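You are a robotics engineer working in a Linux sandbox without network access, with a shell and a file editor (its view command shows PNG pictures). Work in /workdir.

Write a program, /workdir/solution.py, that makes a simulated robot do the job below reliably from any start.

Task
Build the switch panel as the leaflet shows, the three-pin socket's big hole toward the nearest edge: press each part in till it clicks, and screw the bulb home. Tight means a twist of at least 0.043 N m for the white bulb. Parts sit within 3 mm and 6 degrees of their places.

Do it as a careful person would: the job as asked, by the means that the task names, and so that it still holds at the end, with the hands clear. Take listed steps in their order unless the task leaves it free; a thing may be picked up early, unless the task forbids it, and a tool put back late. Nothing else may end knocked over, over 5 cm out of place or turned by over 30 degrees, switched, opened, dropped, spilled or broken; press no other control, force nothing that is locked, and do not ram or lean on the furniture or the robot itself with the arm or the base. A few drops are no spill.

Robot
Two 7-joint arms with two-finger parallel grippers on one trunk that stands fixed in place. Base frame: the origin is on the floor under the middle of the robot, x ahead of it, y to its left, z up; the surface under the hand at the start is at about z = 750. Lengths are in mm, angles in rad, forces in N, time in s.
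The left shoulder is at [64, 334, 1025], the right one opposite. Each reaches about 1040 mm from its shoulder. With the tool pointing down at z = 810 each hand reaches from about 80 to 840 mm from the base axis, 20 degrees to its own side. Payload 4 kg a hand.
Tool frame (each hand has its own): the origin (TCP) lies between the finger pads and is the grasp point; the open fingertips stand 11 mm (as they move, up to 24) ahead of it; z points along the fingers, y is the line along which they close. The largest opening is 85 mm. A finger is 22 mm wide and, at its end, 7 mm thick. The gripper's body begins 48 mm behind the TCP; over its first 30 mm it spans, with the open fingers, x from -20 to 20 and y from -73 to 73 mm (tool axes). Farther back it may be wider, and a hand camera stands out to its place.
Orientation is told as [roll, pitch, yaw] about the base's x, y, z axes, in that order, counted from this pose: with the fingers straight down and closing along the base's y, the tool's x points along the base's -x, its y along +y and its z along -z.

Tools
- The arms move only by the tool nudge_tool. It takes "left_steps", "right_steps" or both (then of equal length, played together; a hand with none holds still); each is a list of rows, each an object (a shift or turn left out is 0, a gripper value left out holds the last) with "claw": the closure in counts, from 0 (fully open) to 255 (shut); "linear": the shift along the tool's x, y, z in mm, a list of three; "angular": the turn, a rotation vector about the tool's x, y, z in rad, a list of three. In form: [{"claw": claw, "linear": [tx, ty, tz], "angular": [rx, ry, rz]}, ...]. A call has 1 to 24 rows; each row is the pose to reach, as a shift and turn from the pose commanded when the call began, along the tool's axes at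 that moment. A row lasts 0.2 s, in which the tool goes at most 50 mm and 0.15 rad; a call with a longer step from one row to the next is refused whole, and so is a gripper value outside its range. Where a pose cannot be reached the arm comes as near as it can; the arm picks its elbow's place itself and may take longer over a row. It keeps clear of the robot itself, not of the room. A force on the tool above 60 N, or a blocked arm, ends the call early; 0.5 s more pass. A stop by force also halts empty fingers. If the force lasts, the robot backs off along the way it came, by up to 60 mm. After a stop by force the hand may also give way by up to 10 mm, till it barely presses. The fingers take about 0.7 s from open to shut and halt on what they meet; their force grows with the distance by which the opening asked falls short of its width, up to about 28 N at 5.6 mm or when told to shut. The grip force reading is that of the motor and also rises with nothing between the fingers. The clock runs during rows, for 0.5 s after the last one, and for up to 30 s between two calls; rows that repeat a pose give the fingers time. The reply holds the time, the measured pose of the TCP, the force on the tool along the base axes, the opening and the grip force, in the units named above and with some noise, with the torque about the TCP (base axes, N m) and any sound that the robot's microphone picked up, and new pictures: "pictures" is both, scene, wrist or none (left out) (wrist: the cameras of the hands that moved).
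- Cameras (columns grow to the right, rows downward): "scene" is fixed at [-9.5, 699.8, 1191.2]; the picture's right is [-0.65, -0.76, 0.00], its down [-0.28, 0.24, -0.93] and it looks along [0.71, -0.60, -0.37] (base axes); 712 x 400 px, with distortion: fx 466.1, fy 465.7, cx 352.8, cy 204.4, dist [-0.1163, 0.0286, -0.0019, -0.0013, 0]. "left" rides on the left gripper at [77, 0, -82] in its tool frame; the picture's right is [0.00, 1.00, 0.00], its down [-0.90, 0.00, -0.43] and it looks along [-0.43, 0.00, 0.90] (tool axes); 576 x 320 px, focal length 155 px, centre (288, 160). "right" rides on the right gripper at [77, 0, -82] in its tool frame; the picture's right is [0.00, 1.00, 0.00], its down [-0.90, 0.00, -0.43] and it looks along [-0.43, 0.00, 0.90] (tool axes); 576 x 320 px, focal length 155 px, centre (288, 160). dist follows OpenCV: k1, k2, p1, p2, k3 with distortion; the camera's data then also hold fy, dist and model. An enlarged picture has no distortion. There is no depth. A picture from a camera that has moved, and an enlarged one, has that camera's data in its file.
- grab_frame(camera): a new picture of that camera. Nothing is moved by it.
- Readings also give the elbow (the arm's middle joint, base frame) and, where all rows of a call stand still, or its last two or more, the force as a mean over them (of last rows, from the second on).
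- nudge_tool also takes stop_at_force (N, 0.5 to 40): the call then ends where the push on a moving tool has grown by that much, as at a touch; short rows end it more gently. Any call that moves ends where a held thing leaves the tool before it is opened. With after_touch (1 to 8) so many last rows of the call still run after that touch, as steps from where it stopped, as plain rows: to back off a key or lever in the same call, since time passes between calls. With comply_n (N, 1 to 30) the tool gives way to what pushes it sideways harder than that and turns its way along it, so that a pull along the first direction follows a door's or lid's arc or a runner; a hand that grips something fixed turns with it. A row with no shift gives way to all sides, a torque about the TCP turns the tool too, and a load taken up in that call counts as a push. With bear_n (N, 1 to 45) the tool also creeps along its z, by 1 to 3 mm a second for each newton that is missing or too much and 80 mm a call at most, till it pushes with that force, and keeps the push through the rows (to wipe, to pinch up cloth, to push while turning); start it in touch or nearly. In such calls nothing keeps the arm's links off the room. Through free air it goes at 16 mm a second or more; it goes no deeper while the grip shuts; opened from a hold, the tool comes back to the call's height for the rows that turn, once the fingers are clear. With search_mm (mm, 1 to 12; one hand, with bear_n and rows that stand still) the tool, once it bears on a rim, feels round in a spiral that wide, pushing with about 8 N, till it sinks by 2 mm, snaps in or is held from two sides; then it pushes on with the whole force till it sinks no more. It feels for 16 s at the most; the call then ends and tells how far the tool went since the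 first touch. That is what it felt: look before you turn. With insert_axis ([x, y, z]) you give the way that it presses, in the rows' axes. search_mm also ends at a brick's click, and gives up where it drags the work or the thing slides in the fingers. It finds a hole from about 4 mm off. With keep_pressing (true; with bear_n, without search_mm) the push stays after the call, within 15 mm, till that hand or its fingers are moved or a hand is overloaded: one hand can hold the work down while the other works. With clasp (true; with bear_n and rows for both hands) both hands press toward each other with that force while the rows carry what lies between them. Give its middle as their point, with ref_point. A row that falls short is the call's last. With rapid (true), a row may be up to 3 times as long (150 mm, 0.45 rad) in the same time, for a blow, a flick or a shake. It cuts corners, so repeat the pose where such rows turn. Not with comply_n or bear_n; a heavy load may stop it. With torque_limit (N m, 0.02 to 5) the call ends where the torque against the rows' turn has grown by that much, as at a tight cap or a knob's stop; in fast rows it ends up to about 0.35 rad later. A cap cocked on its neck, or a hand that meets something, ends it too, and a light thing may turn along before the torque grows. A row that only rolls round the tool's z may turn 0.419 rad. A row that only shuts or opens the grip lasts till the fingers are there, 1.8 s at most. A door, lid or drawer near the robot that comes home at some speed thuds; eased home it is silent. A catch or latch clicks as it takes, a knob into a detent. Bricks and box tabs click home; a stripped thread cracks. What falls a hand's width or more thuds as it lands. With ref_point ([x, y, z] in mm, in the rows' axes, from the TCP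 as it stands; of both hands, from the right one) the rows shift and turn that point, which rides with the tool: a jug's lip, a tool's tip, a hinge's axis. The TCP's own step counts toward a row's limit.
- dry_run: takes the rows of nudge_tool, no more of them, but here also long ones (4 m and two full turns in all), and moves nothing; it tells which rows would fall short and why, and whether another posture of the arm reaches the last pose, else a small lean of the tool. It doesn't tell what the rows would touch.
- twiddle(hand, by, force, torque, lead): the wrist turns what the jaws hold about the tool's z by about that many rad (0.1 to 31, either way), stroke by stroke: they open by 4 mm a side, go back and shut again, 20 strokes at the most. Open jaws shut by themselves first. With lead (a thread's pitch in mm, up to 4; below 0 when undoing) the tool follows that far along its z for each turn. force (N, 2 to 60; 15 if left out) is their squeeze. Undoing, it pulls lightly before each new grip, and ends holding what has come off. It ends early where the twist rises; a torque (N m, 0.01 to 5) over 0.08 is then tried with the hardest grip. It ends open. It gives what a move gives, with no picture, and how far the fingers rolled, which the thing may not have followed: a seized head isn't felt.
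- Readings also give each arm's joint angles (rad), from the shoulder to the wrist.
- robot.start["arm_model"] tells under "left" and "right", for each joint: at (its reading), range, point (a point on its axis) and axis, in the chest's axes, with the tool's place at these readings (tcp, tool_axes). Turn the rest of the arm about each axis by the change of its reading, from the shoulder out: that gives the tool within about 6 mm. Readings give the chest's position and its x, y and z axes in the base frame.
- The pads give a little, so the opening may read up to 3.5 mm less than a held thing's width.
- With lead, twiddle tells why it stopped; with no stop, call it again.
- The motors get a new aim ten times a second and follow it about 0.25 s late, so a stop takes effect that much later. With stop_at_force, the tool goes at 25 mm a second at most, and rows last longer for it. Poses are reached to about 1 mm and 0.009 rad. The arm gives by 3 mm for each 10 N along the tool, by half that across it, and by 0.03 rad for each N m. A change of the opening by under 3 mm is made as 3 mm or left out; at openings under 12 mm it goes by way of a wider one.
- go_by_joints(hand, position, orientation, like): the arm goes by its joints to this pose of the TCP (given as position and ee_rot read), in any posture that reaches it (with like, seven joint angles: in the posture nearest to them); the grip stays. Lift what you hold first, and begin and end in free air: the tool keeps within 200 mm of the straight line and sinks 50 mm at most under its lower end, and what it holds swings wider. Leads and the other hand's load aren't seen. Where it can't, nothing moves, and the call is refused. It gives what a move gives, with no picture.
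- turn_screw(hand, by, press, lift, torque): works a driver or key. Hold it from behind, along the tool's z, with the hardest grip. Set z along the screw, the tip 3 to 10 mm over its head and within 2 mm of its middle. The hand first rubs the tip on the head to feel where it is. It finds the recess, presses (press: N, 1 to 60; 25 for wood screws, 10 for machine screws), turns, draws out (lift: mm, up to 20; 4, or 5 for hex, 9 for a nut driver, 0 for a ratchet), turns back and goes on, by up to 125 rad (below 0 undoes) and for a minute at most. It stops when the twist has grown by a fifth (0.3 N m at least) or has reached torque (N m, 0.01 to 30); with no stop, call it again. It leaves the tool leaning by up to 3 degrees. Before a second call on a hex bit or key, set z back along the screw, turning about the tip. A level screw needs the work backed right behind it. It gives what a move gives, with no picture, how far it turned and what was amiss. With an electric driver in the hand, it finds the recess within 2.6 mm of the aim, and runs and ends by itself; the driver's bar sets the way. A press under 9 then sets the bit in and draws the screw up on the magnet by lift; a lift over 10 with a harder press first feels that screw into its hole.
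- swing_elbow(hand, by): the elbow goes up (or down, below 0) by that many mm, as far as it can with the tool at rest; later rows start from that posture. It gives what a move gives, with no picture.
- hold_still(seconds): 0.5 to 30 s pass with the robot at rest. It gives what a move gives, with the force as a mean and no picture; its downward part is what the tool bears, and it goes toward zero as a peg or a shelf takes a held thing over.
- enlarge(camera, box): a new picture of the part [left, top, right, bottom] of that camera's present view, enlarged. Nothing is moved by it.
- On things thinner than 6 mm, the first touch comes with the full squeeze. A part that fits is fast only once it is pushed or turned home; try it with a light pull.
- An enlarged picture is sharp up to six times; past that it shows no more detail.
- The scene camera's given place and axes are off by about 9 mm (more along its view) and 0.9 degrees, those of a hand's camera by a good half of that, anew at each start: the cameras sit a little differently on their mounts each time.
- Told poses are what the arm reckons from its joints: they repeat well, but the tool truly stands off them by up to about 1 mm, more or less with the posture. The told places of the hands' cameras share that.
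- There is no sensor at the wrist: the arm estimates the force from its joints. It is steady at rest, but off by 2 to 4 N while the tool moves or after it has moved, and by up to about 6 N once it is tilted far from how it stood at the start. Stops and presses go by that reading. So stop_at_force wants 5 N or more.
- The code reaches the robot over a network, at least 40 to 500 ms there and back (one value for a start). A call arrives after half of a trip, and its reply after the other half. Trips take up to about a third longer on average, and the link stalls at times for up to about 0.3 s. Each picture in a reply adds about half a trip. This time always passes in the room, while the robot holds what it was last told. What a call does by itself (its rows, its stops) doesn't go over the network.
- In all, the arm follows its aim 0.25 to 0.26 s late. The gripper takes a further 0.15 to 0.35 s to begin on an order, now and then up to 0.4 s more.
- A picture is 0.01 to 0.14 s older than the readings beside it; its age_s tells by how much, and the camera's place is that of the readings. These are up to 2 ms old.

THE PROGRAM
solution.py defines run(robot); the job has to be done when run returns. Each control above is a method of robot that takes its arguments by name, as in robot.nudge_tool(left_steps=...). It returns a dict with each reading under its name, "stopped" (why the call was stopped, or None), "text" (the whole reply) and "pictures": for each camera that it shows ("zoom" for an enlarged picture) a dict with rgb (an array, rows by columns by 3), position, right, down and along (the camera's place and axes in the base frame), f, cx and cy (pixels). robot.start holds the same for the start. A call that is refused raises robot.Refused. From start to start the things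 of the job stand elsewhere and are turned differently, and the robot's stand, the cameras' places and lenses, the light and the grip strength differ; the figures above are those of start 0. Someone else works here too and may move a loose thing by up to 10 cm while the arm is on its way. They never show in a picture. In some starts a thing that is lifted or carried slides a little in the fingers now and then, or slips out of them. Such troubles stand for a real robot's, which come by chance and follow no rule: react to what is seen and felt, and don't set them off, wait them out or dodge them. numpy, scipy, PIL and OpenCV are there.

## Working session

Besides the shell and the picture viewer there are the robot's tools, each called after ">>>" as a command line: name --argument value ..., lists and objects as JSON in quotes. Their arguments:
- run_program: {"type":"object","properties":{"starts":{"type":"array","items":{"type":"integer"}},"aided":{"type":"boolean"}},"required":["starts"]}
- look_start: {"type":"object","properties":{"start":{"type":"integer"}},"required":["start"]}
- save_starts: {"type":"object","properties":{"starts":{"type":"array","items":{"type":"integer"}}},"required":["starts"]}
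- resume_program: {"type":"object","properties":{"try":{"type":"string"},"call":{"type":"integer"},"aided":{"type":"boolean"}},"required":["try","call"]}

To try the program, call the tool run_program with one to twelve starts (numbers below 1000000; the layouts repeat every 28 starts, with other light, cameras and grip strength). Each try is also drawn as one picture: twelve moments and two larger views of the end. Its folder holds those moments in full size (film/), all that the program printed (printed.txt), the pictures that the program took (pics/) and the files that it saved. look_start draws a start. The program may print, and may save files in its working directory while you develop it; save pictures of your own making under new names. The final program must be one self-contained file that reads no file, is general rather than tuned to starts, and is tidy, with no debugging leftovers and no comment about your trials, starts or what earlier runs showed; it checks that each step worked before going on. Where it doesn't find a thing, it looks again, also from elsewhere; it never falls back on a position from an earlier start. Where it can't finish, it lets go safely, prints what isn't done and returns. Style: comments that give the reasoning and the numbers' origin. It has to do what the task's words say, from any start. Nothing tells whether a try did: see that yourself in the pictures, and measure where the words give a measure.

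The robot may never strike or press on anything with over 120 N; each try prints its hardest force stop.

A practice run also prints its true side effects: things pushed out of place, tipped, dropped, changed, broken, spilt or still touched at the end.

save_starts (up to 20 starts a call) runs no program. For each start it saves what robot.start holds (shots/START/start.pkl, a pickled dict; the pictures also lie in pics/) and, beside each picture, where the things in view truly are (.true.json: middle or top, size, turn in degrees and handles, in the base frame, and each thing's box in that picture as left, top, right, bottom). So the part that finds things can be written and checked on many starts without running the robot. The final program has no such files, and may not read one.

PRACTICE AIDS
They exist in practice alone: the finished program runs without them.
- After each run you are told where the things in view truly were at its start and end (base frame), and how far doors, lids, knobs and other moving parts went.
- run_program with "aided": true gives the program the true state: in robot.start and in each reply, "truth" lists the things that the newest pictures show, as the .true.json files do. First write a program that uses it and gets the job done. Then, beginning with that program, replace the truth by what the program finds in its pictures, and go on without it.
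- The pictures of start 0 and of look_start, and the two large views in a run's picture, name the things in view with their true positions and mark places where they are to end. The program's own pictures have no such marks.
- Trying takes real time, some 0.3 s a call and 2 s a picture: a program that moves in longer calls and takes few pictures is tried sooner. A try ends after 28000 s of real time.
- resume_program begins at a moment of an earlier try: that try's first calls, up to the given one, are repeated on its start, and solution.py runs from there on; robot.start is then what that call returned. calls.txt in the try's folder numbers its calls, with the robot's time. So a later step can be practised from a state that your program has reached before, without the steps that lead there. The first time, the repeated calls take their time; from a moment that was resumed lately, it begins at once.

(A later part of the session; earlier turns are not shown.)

```bash
cd /workdir && cat src/10_geom.py src/30_vision.py
```

```text
import cv2
import numpy as np
from scipy import ndimage
from scipy.spatial import ConvexHull
from scipy.spatial.transform import Rotation

# ----------------------------------------------------------------------------------------------
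# Poses: 4 x 4 matrices, in mm
# ----------------------------------------------------------------------------------------------

X, Y, Z = np.eye(3)


def pose(place=(0, 0, 0), axes=None):
    T = np.eye(4)
    T[:3, 3] = place
    if axes is not None:
        T[:3, :3] = axes
    return T


def turn(vector):
    """The pose that turns by a rotation vector."""
    return pose(axes=cv2.Rodrigues(np.array(vector, float))[0])


def twist(six):
    """The pose made of a shift (first three) and a rotation vector (last three)."""
    return pose(six[:3]) @ turn(six[3:])


def untwist(T):
    return np.r_[T[:3, 3], Rotation.from_matrix(T[:3, :3]).as_rotvec()]


def inverse(T):
    out = np.zeros_like(T)
    out[..., :3, :3] = np.swapaxes(T[..., :3, :3], -1, -2)
    out[..., :3, 3] = -np.einsum("...ij,...j->...i", out[..., :3, :3], T[..., :3, 3])
    out[..., 3, 3] = 1
    return out


def apply(T, points):
    return np.asarray(points, float) @ T[:3, :3].T + T[:3, 3]


def shifted(T, by):
    """T moved by a vector of the base frame."""
    out = T.copy()
    out[..., :3, 3] += by
    return out


def unit(v):
    return v / np.maximum(np.linalg.norm(v, axis=-1, keepdims=True), 1e-9)


def angle_between(a, b):
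    return np.arccos(np.clip(np.sum(unit(a) * unit(b), axis=-1), -1, 1))


def gap(A, B):
    """Distance (mm) and angle (rad) between two poses."""
    six = untwist(inverse(A) @ B)
    return np.linalg.norm(six[:3]), np.linalg.norm(six[3:])


# ----------------------------------------------------------------------------------------------
# Shapes: every thing is a few convex solids, each of one colour
# ----------------------------------------------------------------------------------------------

class Solid:
    """The convex hull of some points. A mark is a film on a face: a hole or a screw head. Of a
    sunk mark (a cut-out) only the near rim is sharp, as one sees the lit wall under the far one."""

    def __init__(self, points, colour, mark=False, sunk=False):
        hull = ConvexHull(points)
        self.colour, self.mark, self.sunk = colour, mark, sunk
        self.points = hull.points[hull.vertices]
        self.low, self.high = self.points.min(0), self.points.max(0)
        self.centre = (self.low + self.high) / 2
        self.radius = np.linalg.norm(self.points - self.centre, axis=1).max()
        self.planes, face = np.unique(hull.equations.round(5) + 0.0, axis=0, return_inverse=True)
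        edges = np.array([(*np.delete(hull.simplices[i], k), face[i], face[j])
                          for i, others in enumerate(hull.neighbors)
                          for k, j in enumerate(others) if i < j and face[i] != face[j]])
        self.ends, self.sides = hull.points[edges[:, :2]], edges[:, 2:]

    def depth(self, origin, rays):
        """How far each unit ray goes from origin till it meets the solid (inf if it misses)."""
        out = np.full(len(rays), np.inf)
        to_centre = self.centre - origin
        near = np.flatnonzero(to_centre @ to_centre - (rays @ to_centre) ** 2 <= self.radius ** 2)
        if len(near):
            slope = rays[near] @ self.planes[:, :3].T
            slope[slope == 0] = 1e-12
            t = -(self.planes[:, :3] @ origin + self.planes[:, 3]) / slope
            enter = np.where(slope < 0, t, -np.inf).max(1)
            hit = (enter < np.where(slope > 0, t, np.inf).min(1)) & (enter > 0)
            out[near[hit]] = enter[hit]
        return out

    def outline(self, eye):
        """The edges that bound the solid as seen from eye."""
        facing = self.planes[:, :3] @ eye + self.planes[:, 3] > 0
        ends = self.ends[facing[self.sides[:, 0]] != facing[self.sides[:, 1]]]
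        if self.sunk:
            middle = ends.mean(1)
            ends = ends[np.sum((middle - self.centre)[:, :2] * (eye - middle)[:, :2], axis=1) > 0]
        return ends


def oblong(width, length, radius=0.0, at=(0, 0)):
    """The outline of a rectangle with round corners; a circle if the radius is half of both."""
    steps = 1 if radius <= 0 else 4 if radius < 4 else 7 if radius < 12 else 11
    a = np.linspace(0, np.pi / 2, steps)
    corner = np.c_[width / 2 - radius * (1 - np.cos(a)), length / 2 - radius * (1 - np.sin(a))]
    return np.concatenate([corner * s for s in ((1, 1), (-1, 1), (-1, -1), (1, -1))]) + at


def ring(outline, z):
    return np.c_[outline, np.full(len(outline), z)]


def slab(colour, width, length, z0, z1, radius=0.0, bevel=(0, 0), at=(0, 0), **kind):
    """An upright prism with round corners whose lower and upper rims are bevelled."""
    levels = ((z0, bevel[0]), (z0 + bevel[0], 0), (z1 - bevel[1], 0), (z1, bevel[1]))
    return Solid(np.concatenate([ring(oblong(width - 2 * b, length - 2 * b, max(radius - b, 0), at), z)
                                 for z, b in levels]), colour, **kind)


def rod(colour, diameter, z0, z1, bevel=(0, 0), at=(0, 0), **kind):
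    return slab(colour, diameter, diameter, z0, z1, diameter / 2, bevel, at, **kind)


def lathe(colour, profile, at=(0, 0)):
    """A solid of revolution from (z, diameter) pairs."""
    return Solid(np.concatenate([ring(oblong(d, d, d / 2, at), z) for z, d in profile]), colour)


def spot(colour, diameter, z, at=(0, 0)):
    return rod(colour, diameter, z, z + 0.05, at=at, mark=True)


def cut_out(width, length, z, at):
    return slab("dark", width, length, z, z + 0.05, at=at, mark=True, sunk=True)


def cast(scene, eye, rays):
    """For rays from eye into a scene of (solids, pose) pairs: the depth of the first hit, the number
    of the pair that is hit there (-1 if none) and the number of its colour."""
    depth = np.full(len(rays), np.inf)
    body, colour = np.full(len(rays), -1), np.full(len(rays), -1)
    for number, (solids, T) in enumerate(scene):
        origin, local = apply(inverse(T), eye), rays @ T[:3, :3]
        for solid in solids:
            d = solid.depth(origin, local)
            nearer = d < depth
            if nearer.any():
                depth[nearer], body[nearer], colour[nearer] = d[nearer], number, COLOURS.index(solid.colour)
    return depth, body, colour

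# ----------------------------------------------------------------------------------------------
# Pictures: colours, and fitting a shape's outline to them
# ----------------------------------------------------------------------------------------------

def tones(rgb):
    """Log red/green, log blue/green and log green: shade and exposure change only the last.
    The 8 keeps the grain of black pixels from looking like colour."""
    v = np.log(np.asarray(rgb, np.float32) + 8)
    return np.stack([v[..., 0] - v[..., 1], v[..., 2] - v[..., 1], v[..., 1]], -1)


def colour_odds(rgb):
    """For balanced colours, the probability of each of COLOURS (last axis)."""
    t = tones(rgb)
    flat = t.reshape(-1, 3)
    out = np.zeros((len(flat), len(COLOURS)), np.float32)
    for name, mean, spread in PALETTE:
        d = (flat - np.float32(mean)) / np.float32(spread)
        # Student's t rather than a Gaussian, for glints and for mixed pixels along edges.
        out[:, COLOURS.index(name)] += (1 + np.einsum("ij,ij->i", d, d) / 7) ** -5 / np.prod(spread)
    out += 1e-9
    return (out / out.sum(1, keepdims=True)).reshape(*t.shape[:-1], -1)


def balance(rgb, gains):
    """The gains that give the table's wood and the panel's olive their reference colours. The
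    cameras set their exposure anew for each picture, so only the hue of the old gains is trusted."""
    pixels = rgb[::6, ::6].reshape(-1, 3).astype(np.float32)
    references = np.array([WOOD, OLIVE], np.float32)
    for _ in range(3):
        off = tones(pixels * gains)[:, None] - tones(references)
        miss = np.hypot(off[..., 0] / 0.07, off[..., 1] / 0.13) + np.abs(off[..., 2]) / 1.5
        alike = miss.min(1) < 1.4
        if alike.sum() < 150:
            break
        ratio = references[miss.argmin(1)[alike]] / np.maximum(pixels[alike], 1)
        level = np.median(ratio[:, 1])
        gains = level * np.median(ratio / ratio[:, 1:2], axis=0)
    return gains


class View:
    """A picture with its camera. told is the camera's pose by the arm's reckoning, and mount the
    correction of it. Pixel (0, 0) has its middle at 0.5, 0.5."""

    def __init__(self, picture, gains, mount=np.eye(4)):
        axes = np.array([picture[k] for k in ("right", "down", "along")], float).T
        self.told = pose(picture["position"], Rotation.from_matrix(axes).as_matrix())
        self.f, self.centre = picture["f"], np.array([picture["cx"], picture["cy"]])
        self.size = np.array(picture["rgb"].shape[1::-1])
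        self.raw, self.gains = picture["rgb"], balance(picture["rgb"], gains)
        self.fingers = []
        self.remount(mount)

    def remount(self, mount):
        self.camera = self.told @ mount
        self.eye = self.camera[:3, 3]

    def project(self, points):
        c = (points - self.eye) @ self.camera[:3, :3]
        return self.centre + self.f * c[..., :2] / np.maximum(c[..., 2:], 1e-3)

    def rays(self, uv):
        return unit(np.concatenate([(uv - self.centre) / self.f, np.ones_like(uv[..., :1])], -1)) @ self.camera[:3, :3].T

    def on_level(self, uv, z):
        rays = self.rays(np.asarray(uv, float))
        return self.eye + rays * (z - self.eye[2]) / np.minimum(rays[..., 2:], -1e-3)

    def inside(self, uv, margin=1.0):
        return np.all((uv > margin) & (uv < self.size - margin), axis=-1)

    def pixel(self, point):
        """The size in mm of a pixel at this point."""
        return max((point - self.eye) @ self.camera[:3, 2], 1.0) / self.f

    def colours(self, uv):
        """Balanced colours at a two-dimensional array of pixel positions."""
        at = (uv - 0.5).astype(np.float32)
        rgb = cv2.remap(self.raw.astype(np.float32), at[..., 0], at[..., 1], cv2.INTER_LINEAR,
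                        borderMode=cv2.BORDER_REPLICATE)
        return rgb * self.gains.astype(np.float32)


def outline_samples(view, solids, T, others, count=260):
    """Points along the visible outlines of a thing at pose T where two colours meet: the points, the
    outward normals in the picture, the colours inside and outside (-1: unknown), the solids' numbers."""
    eye = apply(inverse(T), view.eye)
    lines = [solid.outline(eye) for solid in solids]
    owner = np.repeat(np.arange(len(solids)), [len(line) for line in lines])
    ends = apply(T, np.concatenate(lines))
    ahead = (ends - view.eye) @ view.camera[:3, 2]
    ends, owner = ends[ahead.min(1) > 15], owner[ahead.min(1) > 15]
    flat = view.project(ends)
    length = np.linalg.norm(flat[:, 1] - flat[:, 0], axis=1)
    # Lines that run far out of the picture would use up all the samples.
    shown = np.mean([view.inside(flat[:, 0] * s + flat[:, 1] * (1 - s)) for s in (0.1, 0.3, 0.5, 0.7, 0.9)], axis=0)
    length = np.where(shown > 0, np.minimum(length, 3000), 0)
    total = np.cumsum(length)
    if not len(total) or total[-1] < 10:
        return None
    spacing = max(2.0, length @ shown / count)
    along = np.arange(spacing / 2, total[-1], spacing)
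    line = np.searchsorted(total, along)
    share = ((total[line] - along) / length[line])[:, None]
    points, owner = ends[line, 0] * share + ends[line, 1] * (1 - share), owner[line]
    uv = view.project(points)
    normal = unit(flat[line, 1] - flat[line, 0])[:, ::-1] * (1, -1)
    middles = view.project(apply(T, [solid.centre for solid in solids]))
    normal *= np.sign(np.sum(normal * (uv - middles[owner]), axis=1))[:, None]
    keep = view.inside(uv, 3)
    points, owner, uv, normal = points[keep], owner[keep], uv[keep], normal[keep]
    # What lies just inside and just outside each point tells whether it is hidden or has no contrast.
    scene = [(solids, T)] + list(others) + view.fingers
    depth, body, colour = (a.reshape(3, -1) for a in cast(
        scene, view.eye, view.rays(np.concatenate([uv - 0.7 * normal, uv + 0.7 * normal, uv + 2.5 * normal]))))
    own = np.array([COLOURS.index(solid.colour) for solid in solids])[owner]
    distance = np.linalg.norm(points - view.eye, axis=1)
    keep = (body[0] == 0) & (colour[0] == own) & (colour[1] != own) & (colour[2] != own)
    keep &= np.all((body[1:] <= 0) | (depth[1:] > distance - 1), axis=0)
    keep &= depth[0] > distance - 12
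    if keep.sum() < 4:
        return None
    return points[keep], normal[keep], own[keep], colour[1][keep], owner[keep]


def find_edges(view, uv, normal, inner, outer, reach):
    """Along each normal, within reach pixels, the step from the inner colour to the outer one:
    its offset and how sure it is (0 to 1)."""
    step = max(1.0, reach / 8)
    n, side = int(np.ceil(reach / step)), 3
    offsets = np.arange(-n - side, n + side + 1) * step
    line = uv[:, None] + normal[:, None] * offsets[:, None]
    across = (normal[:, ::-1] * (1, -1))[:, None]
    rgb = sum(view.colours(line + k * across) for k in (-1, 0, 1)) / 3
    odds = colour_odds(rgb)
    rows = np.arange(len(uv))
    like_inner = np.einsum("ijk,ik->ij", odds, ALIKE[inner])
    middle = np.arange(side, side + 2 * n + 1)
    before = np.maximum(like_inner[:, middle - 2], like_inner[:, middle - 3])
    after = np.minimum(like_inner[:, middle + 2], like_inner[:, middle + 3])
    slope = np.linalg.norm(rgb[:, 2:] - rgb[:, :-2], axis=2)
    slope = np.pad(slope, ((0, 0), (1, 1)))
    strength = slope[:, middle] / (slope[:, middle] + 25)
    sure = strength * (0.05 + 0.95 * before) * (0.1 + 0.9 * (1 - after))
    peak = (slope[:, middle] >= slope[:, middle - 1]) & (slope[:, middle] >= slope[:, middle + 1])
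    best = np.argmax(sure * peak * (1 - 0.4 * (offsets[middle] / (n * step)) ** 2), axis=1)
    a, b, c = (slope[rows, middle[best] + k] for k in (-1, 0, 1))
    fraction = np.clip(0.5 * (c - a) / np.maximum(2 * b - a - c, 1e-6), -0.5, 0.5)
    return offsets[middle[best]] + step * fraction, (sure * peak)[rows, best]


def edge_equations(view, solids, T, others, reach, count=260):
    """The linear equations that the picture sets for a twist of the thing in base axes about its
    origin: rows (px per mm and per rad), offsets (px) and weights."""
    samples = outline_samples(view, solids, T, others, count)
    if samples is None:
        return np.zeros((0, 6)), np.zeros(0), np.zeros(0)
    points, normal, inner, outer, _ = samples
    uv = view.project(points)
    offset, sure = find_edges(view, uv, normal, inner, outer, reach)
    depth = (points - view.eye) @ view.camera[:3, 2]
    push = np.c_[normal * view.f, -np.sum(normal * (uv - view.centre), axis=1)] / depth[:, None] @ view.camera[:3, :3].T
    return np.c_[push, np.cross(points - T[:3, 3], push)], offset, sure


def robust_solve(rows, offset, sure, stiffness, pull, scale):
    """Least squares with a prior (stiffness, pulling to pull) that gives stray edges ever less weight."""
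    step = np.zeros(rows.shape[1])
    for width in (4 * scale, 2 * scale, scale, scale):
        w = sure / (1 + ((offset - rows @ step) / width) ** 2) / max(width, 1.0) ** 2
        step = np.linalg.solve((rows.T * w) @ rows + stiffness, (rows.T * w) @ offset + stiffness @ pull)
    return step


def fit(views, solids, T, others=(), sigma=(20,) * 3 + (0.5,) * 3, axes=np.eye(3), reach=3.0, count=260):
    """Move a thing from pose T till its outlines lie on the pictures' edges. sigma tells how far T may
    be off (mm and rad, along axes), and reach (mm) how far to look at first. Gives the pose and the
    share of the outline that was found."""
    start = T
    frame = np.kron(np.eye(2), axes)
    # Neighbouring samples share their errors, so the prior counts as if there were a tenth as many.
    stiffness = 10 * frame @ np.diag(np.array(sigma, float) ** -2) @ frame.T
    first = max(reach / np.mean([view.pixel(T[:3, 3]) for view in views]), 3.0)
    plan = list(np.geomspace(first, 3.0, 2 + int(1.5 * np.log2(first / 3))))
    for pixels in plan + [3.0]:
        rows, offset, sure = (np.concatenate(a) for a in zip(*(
            edge_equations(view, solids, T, others, pixels, count) for view in views)))
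        if len(rows) < 12:
            return T, 0.0
        back = np.r_[start[:3, 3] - T[:3, 3], Rotation.from_matrix(start[:3, :3] @ T[:3, :3].T).as_rotvec()]
        step = robust_solve(rows, offset, sure, stiffness, back, max(0.6, pixels / 6))
        T = pose(T[:3, 3] + step[:3], turn(step[3:])[:3, :3] @ T[:3, :3])
    return T, float(np.mean((np.abs(offset - rows @ step) < 1.5) & (sure > 0.12)))
```

```bash
cd /workdir && cat src/40_kin.py dev/pm.py dev/pal0.py dev/mk.sh
```

```text
# ----------------------------------------------------------------------------------------------
# The arm's kinematics
# ----------------------------------------------------------------------------------------------

DOWN = np.diag([-1.0, 1.0, -1.0])   # the tool's axes at roll, pitch and yaw 0


def zyz(R):
    """Angles a, b, c with R = Rz(a) Ry(b) Rz(c) and b >= 0."""
    return np.stack([np.arctan2(R[..., 1, 2], R[..., 0, 2]), np.arccos(np.clip(R[..., 2, 2], -1, 1)),
                     np.arctan2(R[..., 2, 1], -R[..., 2, 0])], -1)


def mirrored(angles):
    """The other set of z-y-z angles for the same turn."""
    return (angles * (1, -1, 1) + (2 * np.pi, np.pi, 2 * np.pi)) % (2 * np.pi) - np.pi


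class Kinematics:
    """With all joints at 0 the arm points straight up and its axes are z, y, z, y, z, y, z in turn.
    They miss each other by 12 mm at most, so a ball shoulder and a ball wrist are model enough
    for choosing postures; the robot itself finds the exact ones."""

    def __init__(self, model, chest):
        points, axes = np.array(model["point"]), unit(np.array(model["axis"]))
        points, tool = points + chest, pose(np.array(model["tcp"]) + chest, np.array(model["tool_axes"]).T)
        for j, reading in enumerate(model["at"]):
            back = pose(points[j]) @ turn(-axes[j] * reading) @ pose(-points[j])
            points[j + 1:], axes[j + 1:], tool = apply(back, points[j + 1:]), axes[j + 1:] @ back[:3, :3].T, back @ tool
        self.points, self.axes, self.tool = points, axes, tool
        self.signs = np.sign(axes.sum(1))
        self.low, self.high = np.array(model["range"]).T
        self.shoulder = np.r_[points[0, :2], points[1, 2]]
        self.upper, self.fore = points[3, 2] - points[1, 2], points[5, 2] - points[3, 2]
        self.hand = tool[2, 3] - points[5, 2]

    def forward(self, joints):
        """The tool's pose, the elbow and the wrist."""
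        T, places = np.eye(4), []
        for point, axis, angle in zip(self.points, self.axes, joints):
            places.append(apply(T, point))
            T = T @ pose(point) @ turn(axis * angle) @ pose(-point)
        return T @ self.tool, places[3], places[5]

    def limbs(self, T, swivel):
        """For tool poses (n) and turns of the elbow from straight up (m): the directions of the upper
        arm and the forearm (n, m, 3) and the distance from shoulder to wrist (n)."""
        reach = T[:, :3, 3] - self.hand * T[:, :3, 2] - self.shoulder
        span, out = np.linalg.norm(reach, axis=1), unit(reach)[:, None]
        cosine = np.clip((self.upper ** 2 + span ** 2 - self.fore ** 2) / (2 * self.upper * span), -1, 0.9999)
        side = unit(np.cross(Z, out))
        lift = np.cos(swivel)[:, None] * np.cross(out, side) + np.sin(swivel)[:, None] * side
        upper = cosine[:, None, None] * out + np.sqrt(1 - cosine ** 2)[:, None, None] * lift
        return upper, unit(reach[:, None] - self.upper * upper), span

    def strain(self, T, swivel=np.radians(np.arange(-60, 61, 20)), best=True):
        """0 for tool poses that are reached with ease, up to 1 near a limit, inf beyond."""
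        upper, fore, span = self.limbs(T, swivel)
        bend = angle_between(fore, T[:, None, :3, 2])
        elbow = self.shoulder + self.upper * upper
        longest = self.upper + self.fore
        # Each term is a margin in units of a comfortable one. Stretched out, or with the wrist straight,
        # small moves of the tool take large ones of the joints.
        margins = np.broadcast_arrays((longest - 9 - span[:, None]) / 50, (span[:, None] - 275) / 50,
                                      (self.high[5] - 0.1 - bend) / 0.3, (bend - 0.12) / 0.3,
                                      (elbow[..., 1] * np.sign(self.shoulder[1]) - 40) / 100)
        least = np.min(margins, axis=0)
        strain = np.where(least > 0, (1 - np.minimum(least, 1)) ** 2 + 0.15 * swivel ** 2, np.inf)
        return strain.min(1) if best else strain

    def postures(self, T, swivel):
        """The joint angles (n, m, 4, 7) for each pose and swivel, with shoulder and wrist either way over."""
        upper, fore, _ = self.limbs(T, swivel)
        hinge = unit(np.cross(upper, fore))
        shoulder = zyz(np.stack([np.cross(hinge, upper), hinge, upper], -1))
        forearm = np.stack([np.cross(hinge, fore), hinge, fore], -1)
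        wrist = zyz(np.swapaxes(forearm, -1, -2) @ (T[:, None, :3, :3] @ self.tool[:3, :3].T))
        elbow = angle_between(upper, fore)[..., None]
        return np.stack([np.concatenate([s, elbow, w], -1) for s in (shoulder, mirrored(shoulder))
                         for w in (wrist, mirrored(wrist))], -2) * self.signs

    def choose(self, poses, now):
        """Postures for the first of some poses from which the others are reached without passing a
        joint's limit, the best first."""
        swivel = np.radians(np.arange(-60, 61, 10))
        poses = np.array(poses)
        joints = self.postures(poses, swivel)
        room = np.minimum(joints - self.low, self.high - joints)[..., [0, 1, 2, 4, 6]].min((0, -1))
        jump = np.abs(np.diff(joints, axis=0)).max((0, -1), initial=0)
        strain = np.minimum(self.strain(poses, swivel, best=False), 5).max(0)[:, None]
        cost = (strain + 3 * np.clip(1 - room / 0.45, 0, None) ** 2 + 0.5 * jump ** 2
                + 0.03 * np.sum((joints[0] - now) ** 2, axis=-1))
        order = np.argsort(cost, axis=None)
        return joints[0].reshape(-1, 7)[order[room.ravel()[order] > 0.02]]

# parametric models for measuring
COLOURS=["wood","olive","white","beige","grey","dark","brown","red","green","blue","brass","steel"]
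DIM=dict(
 panel=dict(L=340,W=180,t=7,L2=340,W2=180,H=40,fb=13,fw=27.8,fl=65.8,f0=-146,fp=42,fy=42,sw=16.1,sl=5.2,sp=20,sy=-46,s0=-145,sd=40,s6=95,s7=140,hw=19.4,hl=36.2,x3=-10,w3=34.6,l3=40.6,xr=52,wr=40.5,lr=40.5,xh=126,wh=30,uy=42),
 switch=dict(W=24,L=57,t=8,r=2.7,b=0.9,bw=18.5,bl=35.4,bd=16,bb=2,sc=23.5,sd=4.4,rw=14,rl=25,rh=13.8),
 red=dict(W=24,L=57,t=7.8,r=2.7,b=0.8,bw=18.5,bl=35.4,bd=16,bb=2,sc=23.5,sd=4.4,rw=16,rl=27,rh=13),
 s2=dict(W=24,L=57,t=7.8,r=2.7,b=0.8,bw=18.5,bl=35.4,bd=16,bb=2,sc=23.5,sd=4.5,hp=9.5,hd=5.7),
 s3=dict(W=40,L=57,t=7.8,r=2.7,b=0.8,bw=33.8,bl=39.8,bd=16,bb=2,sc=23.5,sd=4.5,hp=9.5,hd=5.6,hy=-8,ey=11,ed=7.6),
 reg=dict(W=48,L=57,t=7.8,r=2.7,b=0.8,bw=39.7,bl=39.7,bd=16,bb=2,sc=23.5,sd=4.5,pd=5.6,ph=19),
 holder=dict(D=54,t=9,b=1,bw=29.2,bd=16,bb=2,cd=38,ch=28,cb=1,hd=29),
 knob=dict(D=28,H=17,b=2.3,b0=0.3),
 fuse=dict(W=24,L=60,t=9,r=3,b=1.6,hw=16.5,hl=38,hh=23,hr=4.4,hb=1.7,bw=15,bt=4.3,bd=11,bp=20,bb=1.4),
 green=dict(W=18,L=36,H=22,b=2.6,b0=2.6,pd=4.9,pl=12.7,pp=9.5),
 black=dict(nw=8,ny=20,sw=18,s1=-2,s2=-13,bw=13,by=-18,H=21,b=2.5,b0=1.2,pl=13,pd=4.9,ed=7,hp=9.5,hy=-8,ey=11,dy=0),
 bulb=dict(D=45,zc=51,cd=25.6,ch=20.7,nd=25.7,tip=14,tz=3),
)
def build(k,**o):
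    d=type('d',(),{**DIM[k],**o})
    def module(col):
        return [slab(col,d.W,d.L,0,d.t,d.r,(d.b,d.b)),slab('dark',d.bw,d.bl,-d.bd,0,1.0,(d.bb,0))]+[spot('dark',d.sd,d.t+0.3,(0,s*d.sc)) for s in(1,-1)]
    if k=='panel':
        S=[slab('olive',d.L,d.W,-d.t,0,1),slab('brown',d.L2,d.W2,-d.H,-d.t,1)]
        S+=[cut_out(d.hw,d.hl,0,(x,d.sy)) for x in [d.s0+d.sd*i for i in range(6)]+[d.s6,d.s7]]
        S+=[cut_out(d.w3,d.l3,0,(d.x3,d.uy)),cut_out(d.wr,d.lr,0,(d.xr,d.uy)),cut_out(d.wh,d.wh,0,(d.xh,d.uy))]
        for i in range(3):
            x=d.f0+d.fp*i
            S+=[slab('white',d.fw,d.fl,0,d.fb,3,(0,1),(x,d.fy))]+[slab('dark',d.sw,d.sl,d.fb,d.fb+0.05,at=(x,d.fy+s*d.sp),mark=True) for s in(1,-1)]
        return S
    if k=='switch': return module('white')+[slab('white',d.rw,d.rl,d.t,d.rh)]
    if k=='red': return module('red')+[slab('red',d.rw,d.rl,d.t,d.rh,2,(0,1))]
    if k=='s2': return module('beige')+[spot('dark',d.hd,d.t,(0,s*d.hp)) for s in(1,-1)]
    if k=='s3': return module('beige')+[spot('dark',d.hd,d.t,(s*d.hp,d.hy)) for s in(1,-1)]+[spot('dark',d.ed,d.t,(0,d.ey))]
    if k=='reg': return module('grey')+[rod('steel',d.pd,d.t,d.ph,(0,1))]
    if k=='holder': return [rod('brown',d.D,0,d.t,(d.b,d.b)),slab('dark',d.bw,d.bw,-d.bd,0,1,(d.bb,0)),rod('brown',d.cd,d.t,d.ch,(0,d.cb)),spot('dark',d.hd,d.ch)]
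    if k=='knob': return [rod('blue',d.D,0,d.H,(d.b0,d.b))]
    if k=='fuse': return [slab('white',d.W,d.L,0,d.t,d.r,(d.b,d.b)),slab('white',d.hw,d.hl,d.t,d.hh,d.hr,(d.hb,d.hb))]+[slab('brass',d.bw,d.bt,-d.bd,0,0,(d.bb,0),(0,s*d.bp)) for s in(1,-1)]
    pin=lambda D,at: lathe('brass',[(-d.pl,D*0.3),(-d.pl+D*0.15,D*0.72),(-d.pl+D/2,D),(0,D)],at)
    if k=='green': return [slab('green',d.W,d.L,0,d.H,d.W/2,(d.b0,d.b))]+[pin(d.pd,(0,s*d.pp)) for s in(1,-1)]
    if k=='black':
        o=np.array([(d.nw,d.ny),(d.sw,d.s1),(d.sw,d.s2),(d.bw,d.by)]);o=np.r_[o,o*(-1,1)]
        ins=lambda b:o-b*np.array([(.7,1),(1,.2),(1,-.4),(.4,-1),(-.7,1),(-1,.2),(-1,-.4),(-.4,-1)])
        return [Solid(np.r_[ring(ins(d.b0),0),ring(o,d.b0),ring(o,d.H-d.b),ring(ins(d.b),d.H)],'dark'),spot('white',5,d.H+0.3,(0,d.dy)),pin(d.ed,(0,d.ey))]+[pin(d.pd,(s*d.hp,d.hy)) for s in(1,-1)]
    if k=='bulb':
        return [lathe('white',[(d.ch,d.nd)]+[(d.zc+d.D/2*np.sin(a),d.D*np.cos(a)) for a in np.radians(np.arange(-30,90,10))]),lathe('steel',[(0,d.tip),(d.tz,d.cd),(d.ch,d.cd)])]
WOOD=(140,105,70); OLIVE=(140,136,82)
PALETTE=[("wood",(0.27,-0.37,4.65),(0.045,0.08,0.35)),("olive",(0.03,-0.46,4.9),(0.04,0.1,0.3)),("white",(0.04,-0.06,5.3),(0.04,0.08,0.22)),("beige",(0.05,-0.22,5.25),(0.03,0.06,0.2)),
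("grey",(0.0,0.0,4.85),(0.04,0.07,0.25)),("dark",(0.1,-0.08,3.6),(0.12,0.12,0.4)),("brown",(0.5,-0.25,4.0),(0.1,0.1,0.35)),("red",(1.2,0,3.8),(0.25,0.15,0.35)),("green",(-0.7,-0.55,4.7),(0.2,0.15,0.35)),
("blue",(-0.45,0.55,4.5),(0.2,0.15,0.35)),("brass",(0.3,-1.0,4.5),(0.1,0.25,0.4)),("steel",(0.07,-0.1,4.7),(0.06,0.1,0.4))]
ALIKE=np.eye(len(COLOURS),dtype=np.float32)
for g in (("white","beige","grey","steel"),("dark","brown")):
    for a in g:
        for b in g: ALIKE[COLOURS.index(a),COLOURS.index(b)]=1
cd /workdir; cat src/10_geom.py dev/pm.py dev/pal0.py src/30_vision.py src/40_kin.py dev/xb.py $@ > solution.py
```

```bash
cd /workdir && cat dev/xb.py dev/meas.py dev/e2.py
```

```text
import pickle,time
np.set_printoptions(precision=2,suppress=True,linewidth=160)
def rpy2T(p,r): return pose(p,Rotation.from_euler('xyz',r).as_matrix()@DOWN)
CAM=pose([76.7,0,-81],np.array([[0,1,0],[-0.9029,0,-0.4299],[-0.4299,0,0.9029]]).T)
CAM[:3,:3]=Rotation.from_matrix(CAM[:3,:3]).as_matrix()
def tipz(w): return 11-44+np.sqrt(57.49**2-(37-(85.4-w)/2)**2)
class Bot:
    def __init__(s,robot):
        s.r=robot; s.last=robot.start; s.log=[]
        st=robot.start if 'arm_model' in robot.start else pickle.loads(ARM)
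        s.kin={h:Kinematics(st['arm_model'][h],np.array(st['chest position'])) for h in('left','right')}
    def T(s,h): return rpy2T(s.last[h+'_position'],s.last[h+'_ee_rot'])
    def q(s,h): return np.array(s.last[h+'_joint angles'])
    def move(s,h,T,claw=None,step=45,astep=0.14,hold=0,**kw):
        while True:
            six=untwist(inverse(s.T(h))@T)
            n=max(1,int(np.ceil(max(np.linalg.norm(six[:3])/step,np.linalg.norm(six[3:])/astep))))
            m=min(n,24-hold)
            rows=[dict(linear=(six[:3]*(i+1)/n).tolist(),angular=(six[3:]*(i+1)/n).tolist()) for i in range(m)]
            if m==n: rows+= [dict(rows[-1]) for _ in range(hold)]
            if claw is not None:
                for r in rows: r['claw']=claw
            s.last=s.r.nudge_tool(**{h+'_steps':rows},**kw)
            if s.last['stopped'] or m==n: return s.last
    def rel(s,h,d,n=1,hold=0,claw=None,**kw):
        d=s.T(h)[:3,:3].T@np.array(d,float)
        rows=[dict(linear=(d*min(i+1,n)/n).tolist()) for i in range(n+hold)]
        if claw is not None:
            for r in rows: r['claw']=claw
        s.last=s.r.nudge_tool(**{h+'_steps':rows},**kw); return s.last
    def claw(s,h,c,n=1):
        s.last=s.r.nudge_tool(**{h+'_steps':[dict(claw=int(c))]*n}); return s.last
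    def goj(s,h,T,then=()):
        qs=s.kin[h].choose([T,*then],s.q(h))
        t0=s.last['time'];t=time.time();q0=s.q(h)
        try:
            s.last=s.r.go_by_joints(hand=h,position=T[:3,3].tolist(),orientation=Rotation.from_matrix(T[:3,:3]@DOWN).as_euler('xyz').tolist(),like=qs[0].tolist())
        except s.r.Refused as e:
            print('REFUSED',e,q0,qs[0]); return None
        print(' goj',h,'dq',np.abs(qs[0]-q0).max().round(2),'off',s.q(h)-qs[0],s.err(h,T),s.last['stopped'],round(s.last['time']-t0,1),round(time.time()-t,1))
        return s.last
    def err(s,h,T): return np.r_[s.T(h)[:3,3]-T[:3,3],1000*Rotation.from_matrix(s.T(h)[:3,:3]@T[:3,:3].T).as_rotvec()]
    def zoom(s,h,P,z,name=''):
        c=apply(inverse(s.T(h)@CAM),P);u,v=np.array([288,160])+155.4*c[:2]/c[2]; w,hh=288/z,160/z
        u=np.clip(u,w,576-w); v=np.clip(v,hh,320-hh)
        r=s.r.enlarge(camera=h,box=[int(round(x)) for x in(u-w,v-hh,u+w,v+hh)])
        s.zr=r; s.log.append((name,h,(s.T(h),s.last[h+'_grip_width']),r['pictures']['zoom']))
        return r['pictures']['zoom']
    def say(s,h,tag=''):
        r=s.last
        print(tag,'t',r['time'],s.T(h)[:3,3],'F',r[h+'_force'],'M',r[h+'_moment'],'w',r[h+'_grip_width'],r[h+'_grip_force'],r['stopped'] or '',[l for l in r['text'].split('\n') if not l.startswith(('left','right','time','chest'))] or '')
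def camaim(P,dist,yaw,pitch):
    T=rpy2T([0,0,0],[0,pitch,yaw]); C=T@CAM
    return shifted(T,np.array(P,float)-C[:3,2]*dist-C[:3,3])
def fingers(w):
    t=tipz(w)
    S=[]
    for s in(1,-1):
        S.append(slab('dark',23,8,t-38,t+0.3,at=(0,s*(w/2+3.8))))
        S.append(Solid(np.array([(x,s*(w/2+y),t+z) for x in(-14,14) for y,z in((0,-38),(0,-55),(34,-55),(30,-42),(10,-12))]),'dark'))
    return S
def grasp(g,c,a,depth,w):
    c=unit(np.array(c,float));a=unit(np.array(a,float))
    return pose(np.array(g)+a*(depth-tipz(w)),np.array([np.cross(c,a),c,a]).T)
def counts(w): return int(np.clip(np.interp(w,[0,28.1,58.1,85.2],[228,170,80,0]),0,255))
class XBot(Bot):
    mount={'left':twist(np.array([-0.356,-0.656,-0.262,-1.841e-3,15.844e-3,-3.047e-3])),'right':twist(np.array([0.703,-6.583,7.028,6.496e-3,-1.224e-3,4.038e-3]))}
    def view(s,h,P,z,name=''):
        v=View(s.zoom(h,P,z,name),np.ones(3),s.mount[h]);v.tool=v.told@inverse(CAM);v.fingers=[(fingers(s.last[h+'_grip_width']),v.tool)];return v
    def ov(s,v,items):
        im=v.raw[...,::-1].copy()
        for i,(solids,T) in enumerate(items):
            q=outline_samples(v,solids,T,items[:i]+items[i+1:],200)
            if q is None: continue
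            for u in v.project(q[0]): cv2.circle(im,(int(u[0]*16-8),int(u[1]*16-8)),8,(255,0,255),-1,cv2.LINE_AA,4)
        s.k=getattr(s,'k',0)+1;cv2.imwrite('ov%03d.png'%s.k,im)
    def locate(s,h,k,T,z=4,sigma=(5,5,1,.02,.02,.2),reach=5,others=()):
        v=s.view(h,T[:3,3],z,k);S=build(k);T1,q=fit([v],S,T,others,sigma=sigma,reach=reach);s.ov(v,[(S,T1)])
        print('  locate',k,round(q,2),T1[:3,3],untwist(inverse(T)@T1)*[1,1,1,57,57,57]);return T1
    def inhand(s,h,k,H,z=3):
        T=s.T(h)@H;v=s.view(h,T[:3,3],z,k);S=build(k);T=v.tool@H
        T1,q=fit([v],S,T,sigma=(2,1,2,.02,.1,.02),axes=v.tool[:3,:3],reach=3);s.ov(v,[(S,T1)])
        H1=inverse(v.tool)@T1
        print('  inhand',k,round(q,2),H1[:3,3]-H[:3,3],untwist(H1@inverse(H))[3:]*57);return H1
    def pick(s,h,k,T,G,w):
        tool=T@G;pre=tool@pose([0,0,-60])
        s.goj(h,shifted(pre,[0,0,40]),[tool]);s.move(h,pre,claw=counts(w+16),hold=2)
        T=s.locate(h,k,T);tool=T@G
        s.move(h,tool,step=20,hold=1);s.say(h,'at');print(s.err(h,tool))
        s.claw(h,255);s.say(h,'shut')
        H=inverse(s.T(h))@T
        s.rel(h,[0,0,60],3,1);s.say(h,'lift')
        return s.inhand(h,k,H)
    def aim(s,h,k,H,PT,seat,above):
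        tool=PT@seat@inverse(H)
        s.goj(h,shifted(tool,[0,0,above+60]),[tool]);s.move(h,shifted(tool,[0,0,above]),hold=2)
        H=s.inhand(h,k,H)
        v=s.view(h,(PT@seat)[:3,3],1.5,'panel');S=build('panel');oth=[(build(k),v.tool@H)]+getattr(s,'inst',[])
        P1,q=fit([v],S,PT,oth,sigma=(3,3,1,.005,.005,.02),reach=3,count=500);s.ov(v,[(S,P1)]+oth)
        print('  panel',round(q,2),untwist(inverse(PT)@P1)*[1,1,1,57,57,57])
        tool=P1@seat@inverse(H)
        d=s.T(h)[:3,3]-v.tool[:3,3];print('  tool vs cam',d)
        return H,P1,tool
import sys,pickle,time
sys.path.insert(0,'/workdir/dev')
for f in ['src/10_geom.py','dev/pm.py','dev/pal0.py','src/30_vision.py']: exec(open('/workdir/'+f).read())
from mont import mont
from scipy.optimize import least_squares
np.set_printoptions(precision=3,suppress=True,linewidth=160)
def overlay(view,items,scale=1,crop=None):
    im=cv2.resize(view.raw[...,::-1],None,fx=scale,fy=scale,interpolation=cv2.INTER_CUBIC)
    for i,(solids,T) in enumerate(items):
        s=outline_samples(view,solids,T,items[:i]+items[i+1:],500)
        if s is None: continue
        for u in view.project(s[0])*scale: cv2.circle(im,(int(u[0]*16-8),int(u[1]*16-8)),10,(255,0,255),-1,cv2.LINE_AA,4)
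    if crop:
        c=view.project(items[0][1][:3,3])*scale; x=int(np.clip(c[0]-crop//2,0,max(0,im.shape[1]-crop)));y=int(np.clip(c[1]-crop//2,0,max(0,im.shape[0]-crop)))
        im=im[y:y+crop,x:x+crop]
    return im
def polydist(view,solid,T,uv):
    h=cv2.convexHull(view.project(apply(T,solid.points)).astype(np.float32),returnPoints=False)[:,0]
    p=view.project(apply(T,solid.points))[h]
    e=np.roll(p,-1,0)-p; ok=np.linalg.norm(e,axis=1)>1e-2; n=unit(e[ok])[:,::-1]*(1,-1); p=p[ok]
    n*=np.sign(np.sum(n*(p-p.mean(0)),1))[:,None]
    return (uv@n.T-np.sum(n*p,1)).max(1)
def bundle(kind,groups,free,reach=(6,4,3),jit=0.7,verbose=True,others=None):
    """groups: list of [views, T]; each view may be off by jit mm"""
    for R in reach:
        S=build(kind);obs=[]
        for g,(views,T) in enumerate(groups):
            for v in views:
                s=outline_samples(v,S,T,[],900 if kind=='panel' else 400)
                if s is None: continue
                uv=v.project(s[0]);o,w=find_edges(v,uv,s[1],s[2],s[3],R);k=w>0.12
                obs.append((g,v,(uv+s[1]*o[:,None])[k],s[4][k],w[k]))
        x0=np.r_[[DIM[kind][f] for f in free],np.zeros(6*len(groups)+6*len(obs))];nf=len(free)
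        cache={}
        def res(x):
            key=tuple(x[:nf])
            if key not in cache: cache[key]=build(kind,**dict(zip(free,x)))
            S=cache[key];out=[]
            for j,(g,v,uv,own,w) in enumerate(obs):
                a=x[nf+6*g:][:6]*[1,1,1,.01,.01,.01];b=x[nf+6*len(groups)+6*j:][:6]
                bb=b*[1,1,1,.01,.01,.01]
                kk=(key,j,tuple(a),tuple(b))
                if kk not in cache:
                    T=groups[g][1]@twist(a)@twist(bb);r=np.zeros(len(uv))
                    for s in np.unique(own): r[own==s]=polydist(v,S[s],T,uv[own==s])
                    cache[kk]=r*np.sqrt(w)
                out+=[cache[kk],b/[jit,jit,jit,.3,.3,.3]*0.5]
            return np.concatenate(out+[(x[:nf]-x0[:nf])*0.2])
        def jac(x):
            r=res(x);return np.stack([(res(x+0.02*e)-r)/0.02 for e in np.eye(len(x))],1)
        sol=least_squares(res,x0,jac,loss='cauchy',f_scale=0.6,max_nfev=8)
        DIM[kind].update(zip(free,sol.x[:nf]))
        for g in range(len(groups)): groups[g][1]=groups[g][1]@twist(sol.x[nf+6*g:][:6]*[1,1,1,.01,.01,.01])
    if verbose: print(kind,{f:round(float(DIM[kind][f]),2) for f in free},'med',np.median(np.abs(sol.fun)).round(2))
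    return [(v,groups[g][1]@twist(sol.x[nf+6*len(groups)+6*j:][:6]*[1,1,1,.01,.01,.01])) for j,(g,v,*_) in enumerate(obs)]
def handeye(views,solids,T,mount=np.eye(4),reach=(8,5,3,3)):
    """views of one hand -> mount, pose"""
    for R in reach:
        A=[];B=[];W=[]
        for v in views:
            v.remount(mount)
            rows,o,w=edge_equations(v,solids,T,[],R,600)
            F=rows[:,:3];M=rows[:,3:]+np.cross(T[:3,3]-v.eye,F);C=v.camera[:3,:3]
            A.append(np.c_[rows,-F@C,-M@C]);B.append(o);W.append(w)
        A,B,W=map(np.concatenate,(A,B,W))
        st=robust_solve(A,B,W,np.diag([1e-3]*6+[.1]*3+[1e4]*3),np.r_[np.zeros(6),-untwist(mount)],max(.6,R/5))
        T=pose(T[:3,3]+st[:3],turn(st[3:6])[:3,:3]@T[:3,:3]);mount=mount@twist(st[6:])
    for v in views: v.remount(mount)
    return mount,T
def run(robot):
    b=XBot(robot)
    PT=pose([483.6,-16,792])@turn([0,0,np.radians(74.4)])
    def P(x,y,z,zdir,xz=None):
        zd=unit(np.array(zdir,float));y_=unit(np.cross(Z,zd));return pose([x,y,z],np.array([np.cross(y_,zd),y_,zd]).T)
    h='left'
    b.goj('right',rpy2T([350,-450,1050],[0,0,0]))
    for k,T,zc,w,bd,seat in [('switch',P(516.3,324.5,761.5,[-.671,.716,.19]),4,57,16,pose([-25,-46,0])),('fuse',P(542.2,219.5,762,[-.88,.475,0]),4.5,60,11,pose([-62,42,13]))]:
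        # part x points down; approach from -x leaning 20 deg from the vertical towards +z
        tilt=np.radians(60 if k=='switch' else 65)
        G=grasp([0,0,zc],[0,1,0],[np.sin(tilt),0,-np.cos(tilt)],5,w)
        print('cam side',G[:3,0],'tool',(T@G)[:3,2])
        if G[2,0]<0: G=G@turn([0,0,np.pi])
        H=b.pick(h,k,T,G,w)
        U=pose([620,520,750+bd])@turn([0,0,0.2]) if k=='switch' else pose([560,420,750+bd])@turn([0,0,0.9])
        tool=U@inverse(H);print('strain',b.kin[h].strain(tool[None]))
        b.rel(h,[0,0,100],3)
        b.goj(h,shifted(tool,[0,0,120]),[tool]);b.move(h,shifted(tool,[0,0,15]),hold=2)
        H=b.inhand(h,k,H);tool=U@inverse(H)
        b.move(h,shifted(tool,[0,0,4]),hold=2);b.say(h,'above');print(b.err(h,tool))
        b.rel(h,[0,0,-8],8,stop_at_force=5);b.say(h,'touch');print(b.err(h,tool))
        b.claw(h,counts(w+14));b.say(h,'open')
        b.move(h,b.T(h)@pose([0,0,-50]),hold=1)
        U=b.locate(h,k,U)
        b.rel(h,[0,0,100],3)
        G=grasp([0,0,zc],[0,1,0],[0,0,-1],zc-1,w)
        if (U@G)[0,0]>0: G=G@turn([0,0,np.pi])
        H=b.pick(h,k,U,G,w)
        b.rel(h,[0,0,80],3)
        H,P1,tool=b.aim(h,k,H,PT,seat,bd+8)
        b.move(h,shifted(tool,[0,0,bd+2]),hold=2);print(b.err(h,tool))
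        for i in range(bd//2+6):
            b.rel(h,[0,0,-2],1,2);b.say(h,'in');print('      ',b.err(h,tool))
            if b.last[h+'_force'][2]>25:break
        b.claw(h,counts(w+10));b.say(h,'open')
        b.rel(h,[0,0,50],3,1)
        b.locate(h,k,P1@seat,sigma=(3,3,5,.1,.1,.1),others=[(build('panel'),P1)])
        b.claw(h,255)
        top=14 if k=='switch' else 23
        tool=P1@seat@grasp([0,0,top],G[:3,1],[0,0,-1],0,0)
        b.move(h,shifted(tool,[0,0,6]),hold=2)
        for i in range(10):
            b.rel(h,[0,0,-2],1,2);b.say(h,'press');print('      ',b.err(h,tool))
            if b.last[h+'_force'][2]>28:break
        b.rel(h,[0,0,60],3,1);b.claw(h,60)
        b.locate(h,k,P1@seat,sigma=(3,3,5,.1,.1,.1),others=[(build('panel'),P1)])
        b.rel(h,[0,0,80],3)
    pickle.dump(b.log,open('log.pkl','wb'))
```

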